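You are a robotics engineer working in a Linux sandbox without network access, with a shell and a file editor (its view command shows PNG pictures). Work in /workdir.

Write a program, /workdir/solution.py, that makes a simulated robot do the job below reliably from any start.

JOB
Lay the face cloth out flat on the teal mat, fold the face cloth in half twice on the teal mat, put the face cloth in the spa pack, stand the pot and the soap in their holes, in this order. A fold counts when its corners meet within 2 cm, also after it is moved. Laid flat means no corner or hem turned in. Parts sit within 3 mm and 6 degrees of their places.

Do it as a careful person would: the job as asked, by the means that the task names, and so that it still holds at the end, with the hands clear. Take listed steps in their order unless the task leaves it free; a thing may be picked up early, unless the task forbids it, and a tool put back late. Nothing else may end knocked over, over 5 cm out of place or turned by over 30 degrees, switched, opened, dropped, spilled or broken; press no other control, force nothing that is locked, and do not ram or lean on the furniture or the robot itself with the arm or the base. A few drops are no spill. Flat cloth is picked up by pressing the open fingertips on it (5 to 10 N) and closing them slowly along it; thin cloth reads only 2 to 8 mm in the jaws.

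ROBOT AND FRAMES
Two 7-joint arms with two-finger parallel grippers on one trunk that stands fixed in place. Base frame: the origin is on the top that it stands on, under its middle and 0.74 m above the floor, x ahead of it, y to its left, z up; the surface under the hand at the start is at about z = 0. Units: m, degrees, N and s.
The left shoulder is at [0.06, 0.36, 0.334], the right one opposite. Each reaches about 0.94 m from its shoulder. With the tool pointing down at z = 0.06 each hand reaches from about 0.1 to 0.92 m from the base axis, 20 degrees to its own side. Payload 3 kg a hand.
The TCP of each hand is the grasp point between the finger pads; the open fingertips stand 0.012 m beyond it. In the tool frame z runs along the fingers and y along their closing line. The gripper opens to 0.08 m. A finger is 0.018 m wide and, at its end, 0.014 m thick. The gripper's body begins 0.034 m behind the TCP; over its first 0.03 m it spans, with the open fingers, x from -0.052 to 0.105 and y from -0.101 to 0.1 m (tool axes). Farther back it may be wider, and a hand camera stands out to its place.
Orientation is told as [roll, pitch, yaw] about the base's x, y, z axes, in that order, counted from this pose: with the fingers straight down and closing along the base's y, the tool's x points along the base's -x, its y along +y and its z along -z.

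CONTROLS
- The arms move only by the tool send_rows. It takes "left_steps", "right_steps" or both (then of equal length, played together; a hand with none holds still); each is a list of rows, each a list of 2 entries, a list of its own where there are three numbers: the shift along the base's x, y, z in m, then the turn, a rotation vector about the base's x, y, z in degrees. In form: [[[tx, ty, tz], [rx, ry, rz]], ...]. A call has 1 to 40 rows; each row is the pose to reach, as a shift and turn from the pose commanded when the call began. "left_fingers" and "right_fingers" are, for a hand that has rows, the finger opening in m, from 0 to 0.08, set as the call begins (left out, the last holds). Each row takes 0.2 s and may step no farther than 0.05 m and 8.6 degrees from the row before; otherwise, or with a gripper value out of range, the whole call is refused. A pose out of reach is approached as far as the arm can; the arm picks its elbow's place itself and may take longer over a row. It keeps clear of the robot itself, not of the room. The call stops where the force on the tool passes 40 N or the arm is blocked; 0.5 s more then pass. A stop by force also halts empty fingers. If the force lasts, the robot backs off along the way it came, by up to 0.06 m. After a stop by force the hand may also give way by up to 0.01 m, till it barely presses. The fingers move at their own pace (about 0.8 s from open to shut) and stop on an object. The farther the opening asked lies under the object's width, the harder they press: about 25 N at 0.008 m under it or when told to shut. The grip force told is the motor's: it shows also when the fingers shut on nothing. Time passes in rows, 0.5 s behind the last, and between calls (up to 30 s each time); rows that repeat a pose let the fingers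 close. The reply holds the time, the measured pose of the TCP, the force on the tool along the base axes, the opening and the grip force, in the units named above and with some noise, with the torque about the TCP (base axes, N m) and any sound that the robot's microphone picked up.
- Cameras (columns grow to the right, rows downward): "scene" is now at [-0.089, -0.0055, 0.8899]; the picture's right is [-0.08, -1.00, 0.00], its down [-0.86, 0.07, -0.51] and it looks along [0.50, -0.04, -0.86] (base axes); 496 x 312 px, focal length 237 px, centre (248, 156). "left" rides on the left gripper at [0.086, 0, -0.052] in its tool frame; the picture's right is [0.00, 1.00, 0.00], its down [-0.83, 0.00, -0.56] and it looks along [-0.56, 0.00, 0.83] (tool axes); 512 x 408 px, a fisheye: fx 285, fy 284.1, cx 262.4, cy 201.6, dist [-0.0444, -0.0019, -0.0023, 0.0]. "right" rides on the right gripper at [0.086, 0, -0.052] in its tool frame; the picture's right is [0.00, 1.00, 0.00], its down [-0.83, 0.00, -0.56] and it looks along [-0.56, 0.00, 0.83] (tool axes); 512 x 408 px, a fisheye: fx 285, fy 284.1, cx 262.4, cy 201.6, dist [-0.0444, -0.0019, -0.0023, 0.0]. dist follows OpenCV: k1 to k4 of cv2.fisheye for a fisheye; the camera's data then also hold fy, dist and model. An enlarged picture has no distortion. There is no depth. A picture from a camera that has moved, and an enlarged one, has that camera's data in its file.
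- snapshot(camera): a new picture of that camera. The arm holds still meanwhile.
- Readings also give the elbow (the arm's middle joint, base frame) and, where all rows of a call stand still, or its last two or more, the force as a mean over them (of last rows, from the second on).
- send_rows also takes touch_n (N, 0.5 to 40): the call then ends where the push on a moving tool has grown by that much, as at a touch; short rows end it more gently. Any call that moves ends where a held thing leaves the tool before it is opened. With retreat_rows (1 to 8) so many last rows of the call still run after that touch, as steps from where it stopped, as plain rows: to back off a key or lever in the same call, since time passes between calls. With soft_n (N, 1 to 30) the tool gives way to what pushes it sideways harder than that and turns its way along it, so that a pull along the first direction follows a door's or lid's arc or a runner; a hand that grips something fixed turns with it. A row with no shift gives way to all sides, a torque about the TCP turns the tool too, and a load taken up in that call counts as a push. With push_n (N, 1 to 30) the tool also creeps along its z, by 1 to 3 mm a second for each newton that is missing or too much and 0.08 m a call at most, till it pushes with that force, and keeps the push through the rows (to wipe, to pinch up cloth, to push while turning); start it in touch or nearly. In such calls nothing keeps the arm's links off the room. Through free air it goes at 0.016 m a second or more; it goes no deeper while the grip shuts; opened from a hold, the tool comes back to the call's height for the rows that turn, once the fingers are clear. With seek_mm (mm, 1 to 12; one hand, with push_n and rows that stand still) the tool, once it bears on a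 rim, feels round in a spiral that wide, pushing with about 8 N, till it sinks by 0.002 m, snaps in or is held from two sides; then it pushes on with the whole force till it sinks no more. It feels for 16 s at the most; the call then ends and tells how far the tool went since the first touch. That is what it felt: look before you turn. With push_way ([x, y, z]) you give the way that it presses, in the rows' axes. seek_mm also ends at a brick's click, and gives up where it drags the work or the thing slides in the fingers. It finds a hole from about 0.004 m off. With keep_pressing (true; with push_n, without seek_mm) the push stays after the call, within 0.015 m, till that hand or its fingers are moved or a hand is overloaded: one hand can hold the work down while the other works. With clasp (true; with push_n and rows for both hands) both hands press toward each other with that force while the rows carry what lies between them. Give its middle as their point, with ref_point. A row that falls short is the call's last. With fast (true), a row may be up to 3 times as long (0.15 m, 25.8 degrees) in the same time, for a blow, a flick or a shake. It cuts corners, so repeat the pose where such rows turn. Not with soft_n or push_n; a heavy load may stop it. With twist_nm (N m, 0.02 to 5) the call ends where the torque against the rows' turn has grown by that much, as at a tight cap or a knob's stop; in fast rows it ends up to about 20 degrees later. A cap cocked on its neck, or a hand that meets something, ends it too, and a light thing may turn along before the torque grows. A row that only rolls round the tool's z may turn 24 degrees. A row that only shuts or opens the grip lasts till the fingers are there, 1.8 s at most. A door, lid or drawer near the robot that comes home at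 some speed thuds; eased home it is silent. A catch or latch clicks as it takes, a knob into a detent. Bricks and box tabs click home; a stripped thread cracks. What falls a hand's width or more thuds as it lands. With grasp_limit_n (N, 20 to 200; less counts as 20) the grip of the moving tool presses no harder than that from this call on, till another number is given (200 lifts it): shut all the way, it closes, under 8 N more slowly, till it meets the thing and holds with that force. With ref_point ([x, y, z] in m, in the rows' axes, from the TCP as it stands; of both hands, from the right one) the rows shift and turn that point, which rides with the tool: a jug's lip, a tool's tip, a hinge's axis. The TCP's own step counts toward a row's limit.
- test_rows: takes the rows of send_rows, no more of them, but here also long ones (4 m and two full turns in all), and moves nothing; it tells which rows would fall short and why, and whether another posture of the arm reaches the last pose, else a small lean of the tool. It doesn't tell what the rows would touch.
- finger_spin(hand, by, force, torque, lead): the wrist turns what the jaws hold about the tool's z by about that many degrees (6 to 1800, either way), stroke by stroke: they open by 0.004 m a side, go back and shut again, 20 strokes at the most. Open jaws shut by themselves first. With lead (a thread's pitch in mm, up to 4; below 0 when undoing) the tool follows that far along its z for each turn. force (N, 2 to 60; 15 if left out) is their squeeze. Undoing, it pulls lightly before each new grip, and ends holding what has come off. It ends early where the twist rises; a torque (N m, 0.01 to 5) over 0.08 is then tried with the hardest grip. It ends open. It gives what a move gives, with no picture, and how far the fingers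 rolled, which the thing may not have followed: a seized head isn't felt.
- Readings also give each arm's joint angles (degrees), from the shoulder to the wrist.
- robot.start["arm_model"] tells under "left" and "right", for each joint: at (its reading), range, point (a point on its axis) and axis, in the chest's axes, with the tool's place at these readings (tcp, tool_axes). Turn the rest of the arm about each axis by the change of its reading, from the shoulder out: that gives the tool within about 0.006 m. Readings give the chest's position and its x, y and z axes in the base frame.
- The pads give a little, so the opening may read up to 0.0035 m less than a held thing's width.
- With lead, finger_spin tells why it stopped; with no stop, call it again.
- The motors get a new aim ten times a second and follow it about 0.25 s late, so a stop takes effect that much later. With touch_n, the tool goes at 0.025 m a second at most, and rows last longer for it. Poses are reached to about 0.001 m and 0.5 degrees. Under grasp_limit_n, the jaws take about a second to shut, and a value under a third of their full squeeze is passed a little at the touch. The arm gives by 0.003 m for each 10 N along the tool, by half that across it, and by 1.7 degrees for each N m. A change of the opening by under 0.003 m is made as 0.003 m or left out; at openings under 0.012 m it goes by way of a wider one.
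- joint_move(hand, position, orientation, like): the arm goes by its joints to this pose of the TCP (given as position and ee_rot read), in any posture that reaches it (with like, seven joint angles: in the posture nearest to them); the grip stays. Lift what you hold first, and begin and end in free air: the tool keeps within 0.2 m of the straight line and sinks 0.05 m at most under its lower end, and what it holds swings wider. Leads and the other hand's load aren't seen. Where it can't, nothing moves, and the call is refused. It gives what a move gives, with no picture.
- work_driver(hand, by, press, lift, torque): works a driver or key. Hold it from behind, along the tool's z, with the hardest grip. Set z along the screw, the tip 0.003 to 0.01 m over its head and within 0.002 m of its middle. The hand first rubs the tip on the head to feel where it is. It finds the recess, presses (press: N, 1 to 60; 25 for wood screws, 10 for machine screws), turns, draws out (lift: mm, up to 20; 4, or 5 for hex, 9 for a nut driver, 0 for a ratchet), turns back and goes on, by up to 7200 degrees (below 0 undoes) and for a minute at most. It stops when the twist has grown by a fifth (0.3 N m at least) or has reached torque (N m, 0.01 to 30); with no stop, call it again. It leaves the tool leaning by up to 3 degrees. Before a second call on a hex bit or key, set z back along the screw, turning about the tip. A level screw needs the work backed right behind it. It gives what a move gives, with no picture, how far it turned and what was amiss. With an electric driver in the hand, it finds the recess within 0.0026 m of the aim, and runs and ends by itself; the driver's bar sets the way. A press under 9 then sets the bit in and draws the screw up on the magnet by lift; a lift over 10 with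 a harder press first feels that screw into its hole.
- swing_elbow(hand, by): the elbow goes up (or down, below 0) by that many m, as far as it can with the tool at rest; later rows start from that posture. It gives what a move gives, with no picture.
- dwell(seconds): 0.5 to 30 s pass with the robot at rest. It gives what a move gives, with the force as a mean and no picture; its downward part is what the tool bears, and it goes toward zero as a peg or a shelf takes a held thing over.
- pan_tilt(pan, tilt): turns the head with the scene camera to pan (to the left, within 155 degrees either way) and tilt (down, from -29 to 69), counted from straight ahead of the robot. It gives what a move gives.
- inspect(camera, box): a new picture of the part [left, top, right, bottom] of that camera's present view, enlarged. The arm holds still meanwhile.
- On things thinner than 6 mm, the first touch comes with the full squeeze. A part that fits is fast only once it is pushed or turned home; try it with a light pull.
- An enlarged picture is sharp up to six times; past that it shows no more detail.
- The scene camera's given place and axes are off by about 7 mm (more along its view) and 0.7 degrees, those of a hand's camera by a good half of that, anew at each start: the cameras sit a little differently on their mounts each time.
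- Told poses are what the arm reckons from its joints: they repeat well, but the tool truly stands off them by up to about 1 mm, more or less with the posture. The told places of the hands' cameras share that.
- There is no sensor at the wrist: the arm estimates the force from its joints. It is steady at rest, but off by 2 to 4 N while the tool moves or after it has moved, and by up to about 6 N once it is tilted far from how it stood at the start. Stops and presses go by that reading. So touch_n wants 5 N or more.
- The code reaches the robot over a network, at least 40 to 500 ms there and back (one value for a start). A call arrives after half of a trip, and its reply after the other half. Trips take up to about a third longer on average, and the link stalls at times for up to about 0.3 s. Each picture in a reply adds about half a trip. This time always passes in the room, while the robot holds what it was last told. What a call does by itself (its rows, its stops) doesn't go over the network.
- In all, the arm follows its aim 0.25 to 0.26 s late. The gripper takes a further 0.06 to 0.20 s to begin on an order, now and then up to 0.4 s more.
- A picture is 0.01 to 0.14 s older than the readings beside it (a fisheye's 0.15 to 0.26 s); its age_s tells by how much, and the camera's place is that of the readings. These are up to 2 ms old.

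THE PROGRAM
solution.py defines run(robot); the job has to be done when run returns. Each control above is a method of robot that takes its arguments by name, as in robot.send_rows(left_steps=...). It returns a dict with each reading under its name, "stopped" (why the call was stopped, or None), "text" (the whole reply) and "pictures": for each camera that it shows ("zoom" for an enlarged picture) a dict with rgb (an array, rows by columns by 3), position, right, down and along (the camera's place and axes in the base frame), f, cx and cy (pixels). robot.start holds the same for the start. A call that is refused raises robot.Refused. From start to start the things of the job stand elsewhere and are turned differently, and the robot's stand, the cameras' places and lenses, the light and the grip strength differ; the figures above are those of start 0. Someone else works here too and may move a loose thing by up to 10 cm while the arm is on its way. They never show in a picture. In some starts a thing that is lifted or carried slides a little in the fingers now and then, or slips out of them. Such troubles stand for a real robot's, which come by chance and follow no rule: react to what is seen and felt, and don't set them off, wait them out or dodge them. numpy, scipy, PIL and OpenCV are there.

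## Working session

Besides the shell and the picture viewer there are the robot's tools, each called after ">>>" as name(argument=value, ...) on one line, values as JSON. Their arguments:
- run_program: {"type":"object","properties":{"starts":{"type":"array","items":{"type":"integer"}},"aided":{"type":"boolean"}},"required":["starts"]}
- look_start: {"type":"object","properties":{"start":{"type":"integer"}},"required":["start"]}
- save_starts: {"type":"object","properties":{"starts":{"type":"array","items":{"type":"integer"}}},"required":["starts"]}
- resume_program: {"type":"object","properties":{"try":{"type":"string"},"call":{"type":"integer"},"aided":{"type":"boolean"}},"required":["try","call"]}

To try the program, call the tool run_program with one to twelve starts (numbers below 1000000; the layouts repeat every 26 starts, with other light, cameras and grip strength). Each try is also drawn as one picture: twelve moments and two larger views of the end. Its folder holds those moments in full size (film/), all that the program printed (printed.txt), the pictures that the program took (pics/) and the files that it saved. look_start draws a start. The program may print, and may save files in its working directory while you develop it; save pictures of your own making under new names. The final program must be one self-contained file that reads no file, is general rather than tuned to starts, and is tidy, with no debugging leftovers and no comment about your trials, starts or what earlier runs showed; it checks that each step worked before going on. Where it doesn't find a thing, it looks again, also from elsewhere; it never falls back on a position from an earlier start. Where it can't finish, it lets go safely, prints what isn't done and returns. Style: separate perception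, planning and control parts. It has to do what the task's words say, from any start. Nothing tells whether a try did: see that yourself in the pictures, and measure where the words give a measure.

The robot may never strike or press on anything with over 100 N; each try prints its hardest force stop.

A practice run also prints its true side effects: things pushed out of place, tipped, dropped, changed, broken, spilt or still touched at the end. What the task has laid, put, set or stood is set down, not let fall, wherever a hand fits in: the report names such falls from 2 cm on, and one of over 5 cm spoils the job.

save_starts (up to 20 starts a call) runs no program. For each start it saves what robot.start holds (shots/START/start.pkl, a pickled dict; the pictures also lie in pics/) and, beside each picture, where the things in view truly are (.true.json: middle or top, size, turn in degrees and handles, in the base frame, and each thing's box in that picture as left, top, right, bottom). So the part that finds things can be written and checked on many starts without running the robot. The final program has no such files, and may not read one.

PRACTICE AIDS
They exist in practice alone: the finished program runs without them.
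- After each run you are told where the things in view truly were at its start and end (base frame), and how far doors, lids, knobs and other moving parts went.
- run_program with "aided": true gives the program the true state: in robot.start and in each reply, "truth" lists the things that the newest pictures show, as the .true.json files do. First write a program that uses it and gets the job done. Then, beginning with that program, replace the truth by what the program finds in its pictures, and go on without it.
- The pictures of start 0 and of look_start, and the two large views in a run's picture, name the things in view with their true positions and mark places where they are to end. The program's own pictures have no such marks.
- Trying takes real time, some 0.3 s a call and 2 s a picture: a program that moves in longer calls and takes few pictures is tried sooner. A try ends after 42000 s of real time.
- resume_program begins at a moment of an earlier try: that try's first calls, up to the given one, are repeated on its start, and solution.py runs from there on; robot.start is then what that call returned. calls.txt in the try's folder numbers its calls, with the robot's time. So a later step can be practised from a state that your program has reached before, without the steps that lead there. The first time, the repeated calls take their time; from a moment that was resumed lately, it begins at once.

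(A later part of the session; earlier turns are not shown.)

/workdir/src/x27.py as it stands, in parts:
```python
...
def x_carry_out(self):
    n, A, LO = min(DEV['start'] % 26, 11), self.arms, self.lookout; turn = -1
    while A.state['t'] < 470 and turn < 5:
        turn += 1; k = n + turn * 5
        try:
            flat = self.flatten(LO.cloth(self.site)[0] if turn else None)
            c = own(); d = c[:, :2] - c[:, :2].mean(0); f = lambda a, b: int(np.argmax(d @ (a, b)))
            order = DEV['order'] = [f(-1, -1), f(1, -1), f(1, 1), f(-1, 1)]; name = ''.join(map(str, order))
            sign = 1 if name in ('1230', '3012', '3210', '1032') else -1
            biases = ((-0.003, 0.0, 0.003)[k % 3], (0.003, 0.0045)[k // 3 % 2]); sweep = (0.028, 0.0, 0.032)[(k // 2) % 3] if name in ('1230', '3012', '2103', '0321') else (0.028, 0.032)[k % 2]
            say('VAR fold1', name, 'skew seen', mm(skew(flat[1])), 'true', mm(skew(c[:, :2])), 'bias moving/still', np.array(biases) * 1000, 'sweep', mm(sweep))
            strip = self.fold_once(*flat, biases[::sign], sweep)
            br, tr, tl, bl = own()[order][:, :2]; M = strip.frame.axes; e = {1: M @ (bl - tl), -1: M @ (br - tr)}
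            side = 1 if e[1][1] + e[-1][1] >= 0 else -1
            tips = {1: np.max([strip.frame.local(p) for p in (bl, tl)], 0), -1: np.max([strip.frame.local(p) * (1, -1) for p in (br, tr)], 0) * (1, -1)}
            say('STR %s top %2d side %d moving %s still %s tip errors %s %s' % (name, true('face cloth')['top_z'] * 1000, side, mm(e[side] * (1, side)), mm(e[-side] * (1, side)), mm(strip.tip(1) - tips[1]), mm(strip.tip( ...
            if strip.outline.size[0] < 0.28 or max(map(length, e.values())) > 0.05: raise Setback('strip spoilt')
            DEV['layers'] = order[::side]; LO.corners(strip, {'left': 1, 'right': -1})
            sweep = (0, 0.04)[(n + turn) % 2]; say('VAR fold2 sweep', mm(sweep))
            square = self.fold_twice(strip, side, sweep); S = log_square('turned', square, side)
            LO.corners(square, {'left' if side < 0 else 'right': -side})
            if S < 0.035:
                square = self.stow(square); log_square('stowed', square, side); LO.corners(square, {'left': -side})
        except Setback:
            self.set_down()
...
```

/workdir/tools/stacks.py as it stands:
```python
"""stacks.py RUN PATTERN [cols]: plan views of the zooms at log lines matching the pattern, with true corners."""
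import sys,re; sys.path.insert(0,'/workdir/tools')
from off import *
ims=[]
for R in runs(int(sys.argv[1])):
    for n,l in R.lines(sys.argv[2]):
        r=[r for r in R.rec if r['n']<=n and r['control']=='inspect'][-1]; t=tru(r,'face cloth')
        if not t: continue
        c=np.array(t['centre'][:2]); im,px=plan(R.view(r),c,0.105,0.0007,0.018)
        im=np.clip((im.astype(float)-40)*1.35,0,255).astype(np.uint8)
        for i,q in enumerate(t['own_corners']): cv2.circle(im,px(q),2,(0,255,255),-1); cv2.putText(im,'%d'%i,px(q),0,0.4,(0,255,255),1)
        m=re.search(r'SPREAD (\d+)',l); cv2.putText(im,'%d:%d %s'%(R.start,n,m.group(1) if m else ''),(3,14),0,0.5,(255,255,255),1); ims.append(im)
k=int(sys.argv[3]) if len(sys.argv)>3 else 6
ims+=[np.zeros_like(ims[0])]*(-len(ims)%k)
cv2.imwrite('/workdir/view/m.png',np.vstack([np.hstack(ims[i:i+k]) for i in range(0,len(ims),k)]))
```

```bash
cd /workdir; for d in runs/027_start*; do echo "== $d"; grep -h "VAR\|STR\|LAY\|SETBACK\|ERROR" $d/log.txt | cut -c6-150 | sed 's/, /,/g; s/bias moving.still//; s/tip errors/te/'; done
```

```text
== runs/027_start52
  96.7 SETBACK the fingers lost their hold
 241.8 VAR fold1 2301 skew seen -7 true -8  [-3.  3.] sweep 28
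 263.7 STR 2301 top 18 side -1 moving [-9,9] still [-6,11] te [3,0] [1,1]
 271.8 VAR fold2 sweep 0
 300.4 LAY turned top 37 x [-7,0,-1,-8] u [-11,0,-1,-9] z [3,6,13,22] S 13
 349.4 LAY stowed top 52 x [-18,0,3,-2] u [-64,0,0,-10] z [6,7,12,23] S 68
 441.8 VAR fold1 2103 skew seen -6 true -4  [3.  4.5] sweep 32
 462.9 STR 2103 top 21 side -1 moving [-7,9] still [-18,28] te [2,-2] [2,1]
 471.1 VAR fold2 sweep 40
 500.8 LAY turned top 51 x [-4,0,-4,-18] u [-11,0,2,-70] z [3,10,23,47] S 73
== runs/027_start53
 146.1 VAR fold1 1230 skew seen 3 true 3  [0. 3.] sweep 28
 169.7 STR 1230 top 18 side 1 moving [-9,5] still [-15,3] te [4,0] [4,0]
 178.5 VAR fold2 sweep 40
 215.4 LAY turned top 39 x [-15,0,-1,-9] u [-4,0,2,-16] z [3,3,20,23] S 20
 282.9 LAY stowed top 62 x [-16,0,0,-6] u [-5,0,36,20] z [7,7,10,34] S 44
 407.8 VAR fold1 0321 skew seen -15 true -13  [-3.  3.] sweep 28
 430.5 STR 0321 top 17 side -1 moving [-13,11] still [-13,8] te [3,0] [3,1]
 439.9 VAR fold2 sweep 0
 469.8 LAY turned top 39 x [-13,0,-1,-9] u [-8,0,-7,-30] z [3,6,23,32] S 31
 520.9 LAY stowed top 61 x [-19,0,0,-3] u [-28,0,29,12] z [7,7,18,37] S 60
== runs/027_start54
 167.7 VAR fold1 1230 skew seen 4 true 5  [3. 3.] sweep 0
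 190.1 STR 1230 top 25 side 1 moving [-8,4] still [-10,2] te [2,0] [5,0]
 201.9 VAR fold2 sweep 0
 235.3 LAY turned top 43 x [-10,0,-3,-7] u [-2,0,2,-18] z [3,6,18,25] S 20
 308.9 LAY stowed top 61 x [-15,0,-2,-7] u [-21,0,44,28] z [7,7,9,26] S 67
 667.8 SETBACK the cloth does not lie flat
== runs/027_start55
 167.6 VAR fold1 1230 skew seen 2 true 2  [-3.   4.5] sweep 0
 188.0 STR 1230 top 22 side 1 moving [-14,6] still [-12,4] te [2,0] [2,-1]
 197.5 VAR fold2 sweep 40
 229.6 LAY turned top 41 x [-12,0,-1,-8] u [-4,0,-8,-29] z [3,7,13,20] S 30
 295.3 LAY stowed top 56 x [-12,0,-4,-12] u [-22,0,21,10] z [7,7,14,43] S 44
 581.7 SETBACK stopped in row 4 (right hand): the held thing left the tool; the commanded pose is now the measured one
 600.2 SETBACK the cloth does not lie flat
== runs/027_start56
 143.9 VAR fold1 1230 skew seen 7 true 10  [0.  4.5] sweep 32
 167.9 STR 1230 top 18 side 1 moving [-10,10] still [-14,5] te [4,0] [3,-1]
 179.1 VAR fold2 sweep 0
 211.5 LAY turned top 42 x [-15,0,-3,-9] u [-4,0,-2,-20] z [3,3,16,21] S 22
 281.5 LAY stowed top 58 x [-30,0,-5,-12] u [-30,0,0,-13] z [6,7,24,36] S 42
 419.5 VAR fold1 0123 skew seen -15 true -12  [-3.   4.5] sweep 32
 442.8 STR 0123 top 19 side -1 moving [-13,12] still [-9,11] te [4,0] [0,0]
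 453.2 VAR fold2 sweep 40
 477.8 SETBACK the fingers caught too little of the cloth
== runs/027_start57
 117.9 VAR fold1 1230 skew seen 3 true 4  [3.  4.5] sweep 32
 141.1 STR 1230 top 18 side 1 moving [-6,13] still [1,12] te [3,1] [3,-1]
 151.6 VAR fold2 sweep 40
 188.6 LAY turned top 45 x [0,0,-5,-10] u [-12,0,-9,-30] z [3,5,15,26] S 31
 256.0 LAY stowed top 57 x [-4,0,-10,-10] u [-27,0,27,4] z [12,7,23,32] S 54
 352.9 SETBACK the fingers lost their hold
 458.6 VAR fold1 1032 skew seen 2 true 3  [0.  4.5] sweep 28
 483.1 STR 1032 top 16 side 1 moving [-9,6] still [-10,8] te [1,2] [0,1]
 492.8 VAR fold2 sweep 0
 524.3 LAY turned top 40 x [-9,0,-2,-8] u [-8,0,-7,-16] z [3,8,15,22] S 18
 593.8 LAY stowed top 63 x [-11,0,-7,-10] u [-27,0,7,4] z [7,7,8,27] S 34
== runs/027_start58
  91.7 SETBACK a pose is out of reach
 101.3 SETBACK a pose is out of reach
 104.0 SETBACK a pose is out of reach
 104.9 SETBACK a pose is out of reach
 299.8 VAR fold1 3012 skew seen 13 true 14  [-3.  3.] sweep 28
 321.9 STR 3012 top 17 side 1 moving [-12,11] still [-17,12] te [1,1] [0,0]
 331.4 VAR fold2 sweep 0
 366.0 LAY turned top 38 x [-16,0,-5,-11] u [-10,0,-2,-11] z [3,5,12,21] S 19
 434.5 LAY stowed top 59 x [-18,0,-9,-13] u [-17,0,40,32] z [7,7,7,21] S 58
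 628.9 VAR fold1 2301 skew seen -9 true -6  [3.  4.5] sweep 32
 654.4 STR 2301 top 24 side -1 moving [-6,12] still [5,15] te [-1,-2] [-1,-2]
 664.1 VAR fold2 sweep 40
 697.2 LAY turned top 45 x [4,0,3,-4] u [-15,0,5,-12] z [3,6,19,22] S 19
 751.2 LAY stowed top 64 x [6,0,-1,-12] u [-44,0,8,-3] z [7,7,15,20] S 53
== runs/027_start59
 122.5 SETBACK the fingers lost their hold
 196.8 SETBACK stopped in row 3 (left hand): the held thing left the tool; the commanded pose is now the measured one
 259.2 VAR fold1 2301 skew seen -6 true -5  [0. 3.] sweep 32
 279.3 STR 2301 top 18 side -1 moving [-10,7] still [-13,11] te [0,-3] [1,-3]
 287.3 VAR fold2 sweep 40
 319.4 LAY turned top 42 x [-13,0,-4,-12] u [-9,0,-1,-11] z [3,3,14,24] S 16
 369.0 LAY stowed top 48 x [-16,0,-8,-13] u [-19,0,33,25] z [7,7,12,28] S 53
 493.1 VAR fold1 3210 skew seen 9 true 7  [-3.  3.] sweep 28
 513.4 STR 3210 top 17 side 1 moving [-10,9] still [-9,8] te [1,-1] [1,-1]
 521.5 VAR fold2 sweep 0
 551.0 LAY turned top 40 x [-9,0,1,-6] u [-9,0,-5,-24] z [3,9,19,28] S 25
 614.4 LAY stowed top 69 x [-18,0,2,-2] u [-23,0,29,12] z [7,7,15,26] S 55
== runs/027_start60
  82.9 SETBACK the fingers lost their hold
 180.7 VAR fold1 2103 skew seen -10 true -8  [3. 3.] sweep 0
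 200.8 STR 2103 top 17 side -1 moving [-6,4] still [-13,7] te [1,-1] [0,-2]
 208.9 VAR fold2 sweep 0
 238.8 LAY turned top 54 x [-13,0,-1,-13] u [-6,0,2,-62] z [3,9,17,50] S 65
 302.0 VAR fold1 0321 skew seen -5 true -3  [0. 3.] sweep 28
 324.2 STR 0321 top 17 side -1 moving [-9,11] still [1,10] te [3,1] [3,2]
 332.9 VAR fold2 sweep 40
 368.5 LAY turned top 36 x [0,0,-3,-8] u [-10,0,3,-7] z [3,8,22,23] S 13
 420.6 LAY stowed top 58 x [-16,0,3,3] u [-18,0,49,38] z [7,7,14,27] S 70
 540.1 VAR fold1 2103 skew seen -14 true -12  [-3.  3.] sweep 28
 561.9 STR 2103 top 16 side -1 moving [-9,10] still [-12,11] te [1,-1] [0,0]
 570.0 VAR fold2 sweep 0
 600.1 LAY turned top 51 x [-12,0,-1,-17] u [-10,0,0,-76] z [3,9,16,50] S 78
== runs/027_start61
 131.6 VAR fold1 1230 skew seen 0 true 2  [-3.   4.5] sweep 0
 152.6 STR 1230 top 19 side 1 moving [-9,10] still [-9,9] te [2,-1] [2,0]
 161.4 VAR fold2 sweep 40
 193.2 LAY turned top 42 x [-10,0,-4,-11] u [-9,0,-2,-23] z [3,8,14,21] S 25
 259.1 LAY stowed top 56 x [-19,0,-4,-11] u [-41,0,22,4] z [9,7,20,28] S 65
 375.4 VAR fold1 0321 skew seen -11 true -10  [3. 3.] sweep 0
 397.1 STR 0321 top 18 side -1 moving [-8,8] still [-13,6] te [3,2] [3,5]
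 405.8 VAR fold2 sweep 0
 435.8 LAY turned top 37 x [-14,0,2,-5] u [-5,0,13,-4] z [3,3,15,24] S 24
 487.6 LAY stowed top 50 x [-21,0,-2,-5] u [-9,0,43,27] z [7,7,7,24] S 55
== runs/027_start62
 129.8 VAR fold1 1230 skew seen 5 true 9  [0.  4.5] sweep 32
 150.9 STR 1230 top 17 side 1 moving [-5,16] still [1,12] te [2,1] [1,-2]
 159.8 VAR fold2 sweep 0
 190.1 LAY turned top 46 x [0,0,-6,-11] u [-9,0,-2,-16] z [3,6,13,23] S 20
 254.2 LAY stowed top 71 x [-7,0,-6,-10] u [-9,0,37,29] z [7,7,11,29] S 46
 357.6 VAR fold1 1032 skew seen 13 true 13  [-3.   4.5] sweep 32
 379.4 STR 1032 top 19 side 1 moving [-10,11] still [-11,12] te [1,2] [1,1]
 387.4 VAR fold2 sweep 40
 417.4 LAY turned top 39 x [-11,0,-2,-9] u [-11,0,-7,-12] z [3,11,16,22] S 16
 480.7 LAY stowed top 59 x [-9,0,-6,-12] u [-27,0,5,-1] z [7,8,12,22] S 32
== runs/027_start64
 134.1 VAR fold1 1230 skew seen 4 true 2  [3.  4.5] sweep 32
 156.6 STR 1230 top 19 side 1 moving [-8,9] still [-6,9] te [2,2] [1,-1]
 166.4 VAR fold2 sweep 40
 189.9 SETBACK the fingers caught too little of the cloth
 222.2 VAR fold1 1230 skew seen 5 true 4  [0.  4.5] sweep 32
 243.9 STR 1230 top 20 side 1 moving [-9,12] still [-5,10] te [0,0] [0,-1]
 253.6 VAR fold2 sweep 0
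 284.9 LAY turned top 49 x [-5,0,-8,-20] u [-10,0,-12,-25] z [3,7,17,22] S 32
 350.7 LAY stowed top 73 x [-14,0,-6,-17] u [-7,0,34,21] z [7,7,18,40] S 41
 379.6 SETBACK something hard is under the fingers
 577.5 SETBACK stopped in row 3 (right hand): the held thing left the tool; the commanded pose is now the measured one
 644.6 SETBACK the fingers lost their hold
 707.1 SETBACK the cloth does not lie flat
```

```bash
cd /workdir; grep -h -A12 ">> stow" runs/027_start52/log.txt runs/027_start60/log.txt | cut -c1-210 | head -40; python3 tools/stacks.py 27 'RES (fold2|stow)' 7; python3 -c "
import cv2; m=cv2.imread('/workdir/view/m.png'); print(m.shape); cv2.imwrite('/workdir/view/m.png',cv2.resize(m[:1200],None,fx=.85,fy=.85,interpolation=cv2.INTER_AREA))"
```

```text
 174  305.5 >> stow
 177  311.8 pack [578.5, 244.7] 85.6 z0.0 TRUE [579, 244] 85.0 tilt 0 foot 0.0
 180  318.5 stack 4 size [162, 150] area 0.248 ledge x+ 0 y- 0 y+ 9 TRUE open 0.28 top 37 x [4, -3, -4, 3] y [5, -6, -4, 4] z [6, 3, 22, 13] SPREAD 13
 185  330.8 gather l [507, -45, 26] w20.0 g20
 185  330.8 pinch l [507, -45, 26] w20.0 g20
 186  334.6 carried l w19.3 g19
 193  342.6 pack [578.6, 244.9] 85.6 z0.0 TRUE [579, 244] 85.0 tilt 0 foot 0.0
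 196  349.4 stack 5 size [158, 131] area 0.204 ledge x+ 0 y- 0 y+ 0 TRUE open 0.22 top 52 x [6, -20, 3, 9] y [18, -43, 8, 18] z [7, 6, 23, 12] SPREAD 68
 197  349.4 RES stow size [158, 131] area 0.204 ledge x+ 0 y- 0 y+ 0 off [-4, 12] TRUE open 0.22 top 52 x [6, -20, 3, 9] y [18, -43, 8, 18] z [7, 6, 23, 12] SPREAD 68
 197  349.4 LAY stowed top 52 x [-18, 0, 3, -2] u [-64, 0, 0, -10] z [6, 7, 12, 23] S 68
 214  366.9 cloth area 0.230 corners [([642, 151], 92), ([655, 282], 87), ([500, 301], 79), ([493, 168], 117)]  TRUE open 0.22 top 52 x [6, -20, 3, 9] y [18, -43, 8, 18] z [7, 6, 23, 12] SPREAD 68
 214  366.9 >> lay_again
 214  366.9 >> draw_out
--
 217  374.3 >> stow
 220  381.4 pack [564.1, 345.0] 87.7 z0.0 TRUE [565, 345] 88.0 tilt 0 foot 0.0
 223  388.4 stack 4 size [160, 155] area 0.248 ledge x+ 22 y- 0 y+ 8 TRUE open 0.27 top 36 x [-5, 3, 3, 0] y [-4, -7, 4, 6] z [23, 3, 8, 22] SPREAD 13
 228  401.6 gather l [511, 59, 26] w18.2 g27
 228  401.6 pinch l [511, 59, 26] w18.2 g27
 229  405.4 carried l w17.9 g25
 236  413.8 pack [564.3, 345.1] 87.7 z0.0 TRUE [565, 345] 88.0 tilt 0 foot 0.0
 239  420.6 stack 5 size [166, 126] area 0.203 ledge x+ 21 y- 0 y+ 5 TRUE open 0.21 top 58 x [5, -14, 2, 5] y [21, -35, -17, 32] z [27, 7, 7, 14] SPREAD 70
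 240  420.6 RES stow size [166, 126] area 0.203 ledge x+ 21 y- 0 y+ 5 off [-5, 14] TRUE open 0.21 top 58 x [5, -14, 2, 5] y [21, -35, -17, 32] z [27, 7, 7, 14] SPREAD 70
 240  420.6 LAY stowed top 58 x [-16, 0, 3, 3] u [-18, 0, 49, 38] z [7, 7, 14, 27] S 70
 257  438.2 cloth area 0.225 corners [([641, 277], 113), ([622, 394], 92), ([475, 385], 80), ([477, 260], 101)]  TRUE open 0.21 top 58 x [5, -14, 2, 5] y [21, -35, -17, 32] z [27, 7, 7, 14] SPREAD 70
 257  438.2 >> lay_again
 257  438.2 >> draw_out
(1800, 2100, 3)
```

View /workdir/view/m.png

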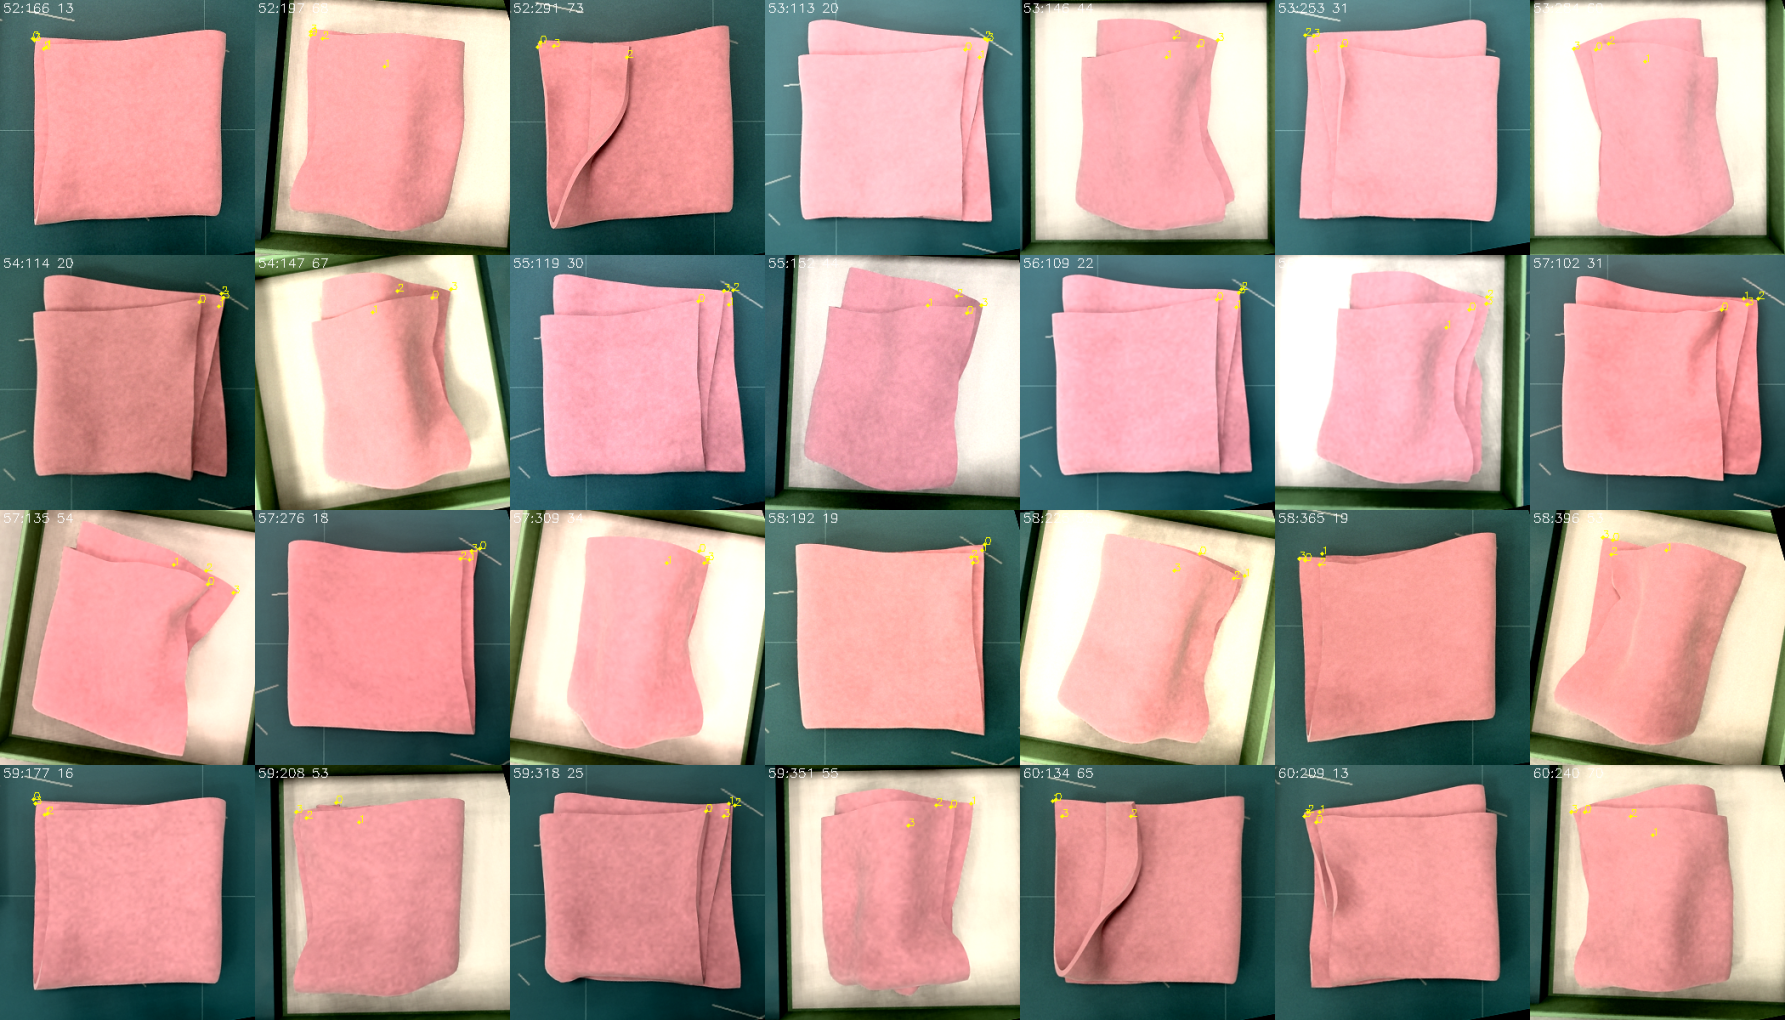

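```bash
cd /workdir; ls src/parts tools; wc -l src/parts/*.py; cat src/parts/a_head.py src/parts/d_plan.py
```

```text
src/parts:
a_head.py
b_see.py
c_cloth.py
d_plan.py
e_arms.py
f_job.py
z_dev.py

tools:
build.sh
dry.py
film.py
folds.py
geo.py
last.sh
lay.sh
looks.py
mont.py
off.py
oldset.py
plans.py
res.sh
stacks.py
strips.py
  145 src/parts/a_head.py
  316 src/parts/b_see.py
  150 src/parts/c_cloth.py
  275 src/parts/d_plan.py
  331 src/parts/e_arms.py
  419 src/parts/f_job.py
  100 src/parts/z_dev.py
 1736 total
"""Lay the face cloth flat, fold it twice, put it in the spa pack, then stand the pot and the soap in it."""
import itertools
from contextlib import suppress
from dataclasses import dataclass, field, replace
from functools import cached_property

import cv2
import numpy as np
from scipy.ndimage import gaussian_filter1d, map_coordinates, maximum_filter1d
from scipy.optimize import least_squares
from scipy.spatial.transform import Rotation

# Sizes of the things, in metres. The first of two lengths runs along the thing's heading.
MAT = 0.39
CLOTH = 0.30
LAYER = 0.006
TRAY, TRAY_RIM = (0.19, 0.21), 0.04
PACK, PACK_RIM = (0.286, 0.212), 0.035
BAY = (-0.038, 0.0)
INSERT_TOP, HOLE_FLOOR = 0.022, 0.008
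LID = 0.009

HANDS = ('left', 'right')
SHOULDER = {'left': np.array([0.06, 0.36]), 'right': np.array([0.06, -0.36])}
WORKSPACE = ((0.12, 0.74), (-0.62, 0.72))


class Setback(Exception):
    """A step did not come off."""


# ======================================================================================
# Plane geometry
# ======================================================================================

def unit(degrees):
    return np.array([np.cos(np.radians(degrees)), np.sin(np.radians(degrees))])


def heading(vector):
    return float(np.degrees(np.arctan2(vector[1], vector[0])))


def length(vector):
    return float(np.linalg.norm(vector))


def direction(vector):
    return np.asarray(vector, float) / max(length(vector), 1e-9)


def left_of(vector):
    return np.array([-vector[1], vector[0]])


def nearest_turn(angle, target, period=360):
    """The angle, changed by whole periods to lie nearest to the target."""
    return target + (angle - target + period / 2) % period - period / 2


def raised(points, z):
    points = np.asarray(points, float)
    return np.concatenate([points, np.broadcast_to(z, points.shape[:-1])[..., None]], -1)


@dataclass(frozen=True)
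class Frame:
    """Where a thing stands, how it is turned, and the height of its foot."""
    centre: np.ndarray
    yaw: float = 0.0
    z: float = 0.0

    @property
    def axes(self):
        return np.array([unit(self.yaw), unit(self.yaw + 90)])

    def world(self, local):
        return self.centre + np.asarray(local, float) @ self.axes

    def local(self, world):
        return (np.asarray(world, float) - self.centre) @ self.axes.T

    def covers(self, point, size):
        return bool((np.abs(self.local(point)) < np.asarray(size) / 2).all())


def clearance(point, obstacles):
    return float(np.linalg.norm(obstacles - point, axis=1).min())


def box_corners(size):
    return np.array([(1, 1), (-1, 1), (-1, -1), (1, -1)]) * np.asarray(size) / 2


def box_outline(size, at=(0, 0), margin=0.003, step=0.003):
    """Points along the sides of a rectangle, and their outward normals."""
    points, normals = [], []
    corners = box_corners(size) + at
    for a, b in zip(corners, np.roll(corners, -1, 0)):
        along = np.arange(margin, length(b - a) - margin + 1e-9, step)
        points += [a + direction(b - a) * s for s in along]
        normals += [-left_of(direction(b - a))] * len(along)
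    return np.array(points), np.array(normals)


def round_outline(diameter, at=(0, 0)):
    normals = np.array([unit(angle) for angle in range(0, 360, 6)])
    return normals * diameter / 2 + at, normals


def enclosing_box(points):
    """The smallest rectangle round the points, as a frame along its longer side, and its size."""
    centre, size, angle = cv2.minAreaRect(np.asarray(points, np.float32) * 1000)
    if size[0] < size[1]:
        size, angle = size[::-1], angle + 90
    return Frame(np.array(centre) / 1000, angle), np.array(size) / 1000


@dataclass(frozen=True)
class Part:
    """A thing that is to stand in a hole of the pack. The jaw line, from the pack's heading, has room there."""
    name: str
    colour: str
    size: tuple
    height: float
    hole: tuple
    hole_size: tuple
    jaw_line: float

    @property
    def is_round(self):
        return self.size[0] == self.size[1]

    def outline(self):
        return round_outline(self.size[0]) if self.is_round else box_outline(self.size, step=0.002)

    def hole_outline(self):
        if self.is_round:
            return round_outline(self.hole_size[0], self.hole)
        return box_outline(self.hole_size, self.hole, step=0.002)


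POT = Part('pot', 'blue', (0.035, 0.035), 0.032, (0.1033, -0.0516), (0.039, 0.039), 90)
SOAP = Part('soap', 'yellow', (0.033, 0.085), 0.027, (0.1033, 0.036), (0.037, 0.089), 0)



# ======================================================================================
# Planning. A pose is (x, y, z, yaw, pitch, roll); a waypoint maps hands to poses; a path lists waypoints.
# ======================================================================================

SAFE_HEIGHT = 0.10
FINGERTIP = 0.012
GRIP_HEIGHT = 0.0275
CARRY_HEIGHT = 0.046
X, Y = np.eye(2)


def pose(xy, z, yaw, pitch=0.0):
    return np.array([*xy, z, yaw, pitch, 0.0])


PARKED = {'left': pose((0.44, 0.62), 0.29, 0), 'right': pose((0.56, -0.48), 0.29, 20)}


def solo(hand, *poses):
    return [{hand: each} for each in poses]


def at_height(waypoint, z):
    return {hand: np.array([*each[:2], z, *each[3:]]) for hand, each in waypoint.items()}


def at_least(waypoint, z):
    return {hand: np.array([*each[:2], max(each[2], z), *each[3:]]) for hand, each in waypoint.items()}


def natural_yaw(hand, xy, yaw, period=360):
    """The yaw, changed by whole periods to lie nearest to the middle of the wrist's range at that place."""
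    return nearest_turn(yaw, heading(xy - SHOULDER[hand]) + (-45 if hand == 'left' else 45), period)


def abreast(middle, gap, z, line=90.0):
    """Both hands side by side on a line, closing across it, with their cameras outward."""
    half = unit(line) * gap / 2
    return {'left': pose(middle + half, z, line - 180), 'right': pose(middle - half, z, line)}


def overhead(point, z, yaw, pitch=25):
    """The pose that puts the hand's camera above the point."""
    return pose(point + unit(yaw) * (unit(pitch) @ (0.086, -0.052)), z, yaw, pitch)


def interpolate(path, step, turn):
    """The path's waypoints after the first, filled in so that no hand steps or turns by more than that."""
    dense = []
    for a, b in zip(path, path[1:]):
        count = max(max(length((b[h] - a[h])[:3]) / step, np.abs(b[h] - a[h])[3:].sum() / turn) for h in a)
        count = int(np.ceil(count - 0.01))
        dense += [{h: a[h] + (b[h] - a[h]) * (i + 1) / count for h in a} for i in range(count)]
    return dense or path[-1:]


def orientation(each):
    return Rotation.from_euler('xyz', each[:2:-1], degrees=True)


def as_rows(waypoints, start):
    """The waypoints as the robot takes them: shifts and turns from the start."""
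    return {f'{hand}_steps': [[(way[hand] - first)[:3].tolist(),
                               (orientation(way[hand]) * orientation(first).inv()).as_rotvec(degrees=True).tolist()]
                              for way in waypoints] for hand, first in start.items()}


# ---- the tray ----

def clearing_shift(tray, site):
    """A push, nearly square to the tray's left wall, that leaves the cloth room round the site."""
    way = unit(np.clip(-73, tray.yaw - 198, tray.yaw - 162))
    rim = tray.world(box_outline(TRAY)[0]) - site + X * 0.02
    pushes = np.arange(0, 0.2, 0.002)
    return way * next((push for push in pushes if (np.abs(rim + way * push) > (0.21, 0.192)).any(1).all()), 0.2)


def shove_path(tray, shift):
    """Open fingers, flat against the tray's left wall from outside or from inside, move it by the shift."""
    out = tray.axes[0] * -np.sign(shift @ tray.axes[0])
    touch, shift = tray.world((TRAY[0] / 2 - 0.002, 0)) + out * 0.011, shift - out * 0.004
    return solo('left', *[pose(xy, 0.028, tray.yaw - 180)
                          for xy in (touch + out * 0.018, touch, touch + shift, touch + shift + out * 0.015)])


def tray_grip(tray, outline, side):
    """The spot on the cloth's corner in the tray's left near (side 1) or left far (side -1) angle."""
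    points = np.minimum(tray.local(outline.points) * (1, side), np.array(TRAY) / 2)
    corner = points[np.argmax(points.sum(1))]
    return tray.world(np.minimum(corner - (0.022, 0.018), (0.046, 0.083)) * (1, side))


def aside_of(grip, other):
    """Where the left hand takes its corner, to make room for the right hand at the other one."""
    way = left_of(direction(other - SHOULDER['right']))
    return grip + way * max(0.06, 0.19 - (grip - SHOULDER['right']) @ way)


# ---- laying the cloth out ----

@dataclass
class Hold:
    """Two spots at which to take the cloth, near the ends of what is taken for a hem."""
    left: np.ndarray
    right: np.ndarray
    inward: np.ndarray
    is_hem: bool

    @property
    def waypoint(self):
        span = self.left - self.right
        return abreast((self.left + self.right) / 2, length(span), 0, nearest_turn(heading(span), 90))

    @property
    def laying_way(self):
        """1 if the held hem is to end at the mat's far side, -1 at its near side."""
        return np.sign(self.inward @ left_of(self.left - self.right))


def spot_on_cloth(outline, ideal, jaw_line, opening):
    """The spot nearest to the ideal one at which both fingertips stand on the cloth."""
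    tips = Frame(np.zeros(2), heading(jaw_line)).world(box_corners((opening, 0.018)))
    for shift in sorted(Grid.around(np.zeros(2), 0.04, 0.002).xy.reshape(-1, 2), key=length):
        if all(outline.depth(ideal + shift + tip) > 0.001 for tip in tips):
            return ideal + shift
    return ideal


def holds(outline, opening, avoid, jitter):
    """Ways to take the cloth by two corners, those most like the ends of one hem first."""
    rated = []
    for a, b in itertools.permutations(outline.corners, 2):
        span = b.point - a.point
        inward = left_of(direction(span))
        if not 0.19 < length(span) < 0.37 or (outline.box.centre - a.point) @ inward < 0:
            continue
        flaw = (abs(a.angle - 88) + abs(b.angle - 88)) / 25 + abs(length(span) - CLOTH) / 0.02
        flaw += min(outline.bulge(a, b) / 0.015, 3)
        cost = flaw + 2 * abs(direction(span)[0]) + jitter()
        cost += 1.5 * sum(length(corner.point - spot) < 0.06 for corner in (a, b) for spot in avoid)
        rated.append((cost, flaw, a.point, b.point, inward))
    for _, flaw, a, b, inward in sorted(rated, key=lambda entry: entry[0]):
        along, inset = direction(b - a) * 0.016, inward * (0.003 + opening / 2)
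        spots = [spot_on_cloth(outline, ideal, inward, opening) for ideal in (a + along + inset, b - along + inset)]
        if length(spots[0] - spots[1]) > 0.185:
            yield Hold(*sorted(spots, key=heading, reverse=True), inward, flaw < 2)


def lifting_path(hold, site):
    """Peel the cloth up by its held hem till it hangs at the side of the mat where the laying begins."""
    span, middle = hold.left - hold.right, (hold.left + hold.right) / 2
    line = nearest_turn(heading(span), 90)
    return [abreast(middle, length(span), 0.06, line), abreast(middle + hold.inward * 0.15, length(span), 0.25, line),
            abreast(site - X * hold.laying_way * 0.2, length(span), 0.33)]


def laying_path(site, way, gap, inset, release):
    """Draw the hanging cloth over the mat, lowering it, so that it comes to lie round the site."""
    end = site + X * way * (CLOTH / 2 - inset - 0.012 - (release - 0.05) / 2)
    return [abreast(end - X * way * back, gap, z)
            for back, z in ((0.31, 0.33), (0.30, 0.29), (0.05, release + 0.013), (0, release))]


def loose_spots(outline, opening, jitter):
    """Spots at which one hand may take the cloth, far corners first."""
    middle = outline.box.centre
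    for tip in sorted((corner.point for corner in outline.corners), key=lambda point: -point[0] - jitter()):
        inward = direction(middle - tip)
        yield spot_on_cloth(outline, tip + inward * (0.015 + opening / 2), inward, opening), inward
    for inward in (X, Y):
        yield spot_on_cloth(outline, middle, inward, opening), inward


def within_reach(hand, xy, z):
    """The point, drawn towards the shoulder as far as a hand that points down at that height needs."""
    away = xy - SHOULDER[hand]
    return SHOULDER[hand] + direction(away) * min(length(away), 0.075 + np.sqrt(0.70 ** 2 - (z - 0.127) ** 2))


def draping_path(hand, start, site):
    """Let the cloth hang from one hand and draw it out on the mat."""
    yaw = natural_yaw(hand, site, start[3], 180)
    stations = (((start[:2] + site) / 2, 0.42), (site + X * 0.15, 0.45), (site + X * 0.15, 0.34), (site - X * 0.13, 0.05))
    return solo(hand, pose(within_reach(hand, start[:2], 0.26), max(start[2], 0.26), start[3]),
                *[pose(within_reach(hand, xy, z), z, yaw) for xy, z in stations])


# ---- folding and stowing it ----

def square_frame(corners):
    sides = np.roll(corners, -1, 0) - corners
    return Frame(corners.mean(0), np.mean([nearest_turn(heading(side), 0, 90) for side in sides]))


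def skew(corners):
    """How far the near hem of the flat cloth lies to the left of the far one."""
    left, right = (corners[np.argsort(-side * corners[:, 1])[:2]] for side in (1, -1))
    along = direction(left.sum(0) - right.sum(0))
    return np.mean([np.sign(b[0] - a[0]) * (a - b) @ along for a, b in (left, right)])


def first_fold(outline, corners, site, biases):
    """Lift the cloth by the middles of its side hems and lay it down double, the crease nearest."""
    frame = square_frame(corners)
    local = frame.local(corners)
    grips = []
    for side, bias in zip((1, -1), biases):
        middle = frame.world(local[local[:, 1] * side > 0].mean(0) + (bias, -side * 0.018))
        out = frame.axes[1] * side
        grips.append(middle - out * max(0.012 - outline.reach(middle, out), 0))
    grip = Hold(*grips, X, True).waypoint
    gap, crease = length(grips[0] - grips[1]), site - X * 0.06
    lift = [at_height(grip, 0.10), at_height(grip, 0.17), abreast(crease + X * 0.19, gap, 0.175)]
    return grip, lift, [abreast(crease + X * ahead, gap, z) for ahead, z in ((0.16, 0.15), (0.03, 0.041), (0, 0.026))]


def second_fold(strip, side, opening, back=0.06, over=0.004, short=0.023, drift=0.006):
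    """Take both layers at that end of the strip and turn them over onto its other end."""
    inset = over + opening / 2
    start = strip.frame.world(strip.tip(side) - (back, side * inset))
    end = strip.frame.world(strip.tip(-side) + (drift - back, side * (inset + opening / 2 + short)))
    arc = ((0, 0), (0.03, 0.04), (0.25, 0.09), (0.5, 0.11), (0.75, 0.095), (0.95, 0.06), (1, 0.045))
    grip, *path = solo('left', *[pose(start + (end - start) * share, z, strip.frame.yaw) for share, z in arc])
    return grip, path


def stowing(square, pack):
    """Take all layers at the middle and carry them over the pack's wall, square to the bay."""
    start, yaw = square.frame.centre, square.frame.yaw
    bay = Frame(pack.world(BAY), nearest_turn(pack.yaw, yaw, 90))
    grip, *carry = solo('left', pose(start, 0, yaw), pose(start, 0.15, yaw),
                        pose(bay.centre, 0.15, bay.yaw), pose(bay.centre, 0.10, bay.yaw))
    return grip, carry, bay


# ---- the pot and the soap ----

def seating_yaw(pack, part):
    return natural_yaw('left', pack.world(part.hole), pack.yaw + part.jaw_line - 90, 180)


def grasping_yaws(hand, part, frame, obstacles, opening, liked):
    """The two yaws at which the fingers fit best round the part, the one that points outward first."""
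    def merit(yaw):
        tips = frame.centre + np.outer((1, -1), unit(yaw + 90)) * (opening / 2 + 0.007)
        return min(*(clearance(tip, obstacles) for tip in tips), 0.024) - abs(yaw - liked) * 1e-5

    yaw = max(liked + np.arange(-90, 90, 10), key=merit) if part.is_round else frame.yaw - 90
    yaw = nearest_turn(yaw, heading(frame.centre - SHOULDER[hand]), 180)
    return yaw, yaw + 180


def grasping_path(hand, frame, yaw):
    """The close look from above, the last look on the way down, and the grasp."""
    return solo(hand, overhead(frame.centre, frame.z + SAFE_HEIGHT, yaw), pose(frame.centre, frame.z + 0.06, yaw),
                pose(frame.centre, frame.z + GRIP_HEIGHT, yaw))


def carrying_path(hand, places, first_yaw, yaw):
    yaws = [first_yaw] + [yaw] * (len(places) - 1)
    return solo(hand, *[pose(xy, CARRY_HEIGHT + GRIP_HEIGHT, yaw) for xy, yaw in zip(places, yaws)])


def way_to_hole(pack, part, start):
    """Places on the way to the part's hole that keep it from passing over the cloth or the other hole."""
    side = np.sign(pack.local(start)[1]) * 0.165
    if pack.covers(start, PACK):
        detour = []
    elif side * part.hole[1] > 0:
        detour = [(part.hole[0], side)]
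    else:
        detour = [(0.185, side), (0.185, part.hole[1])]
    return [start, *pack.world([*detour, part.hole])]
```

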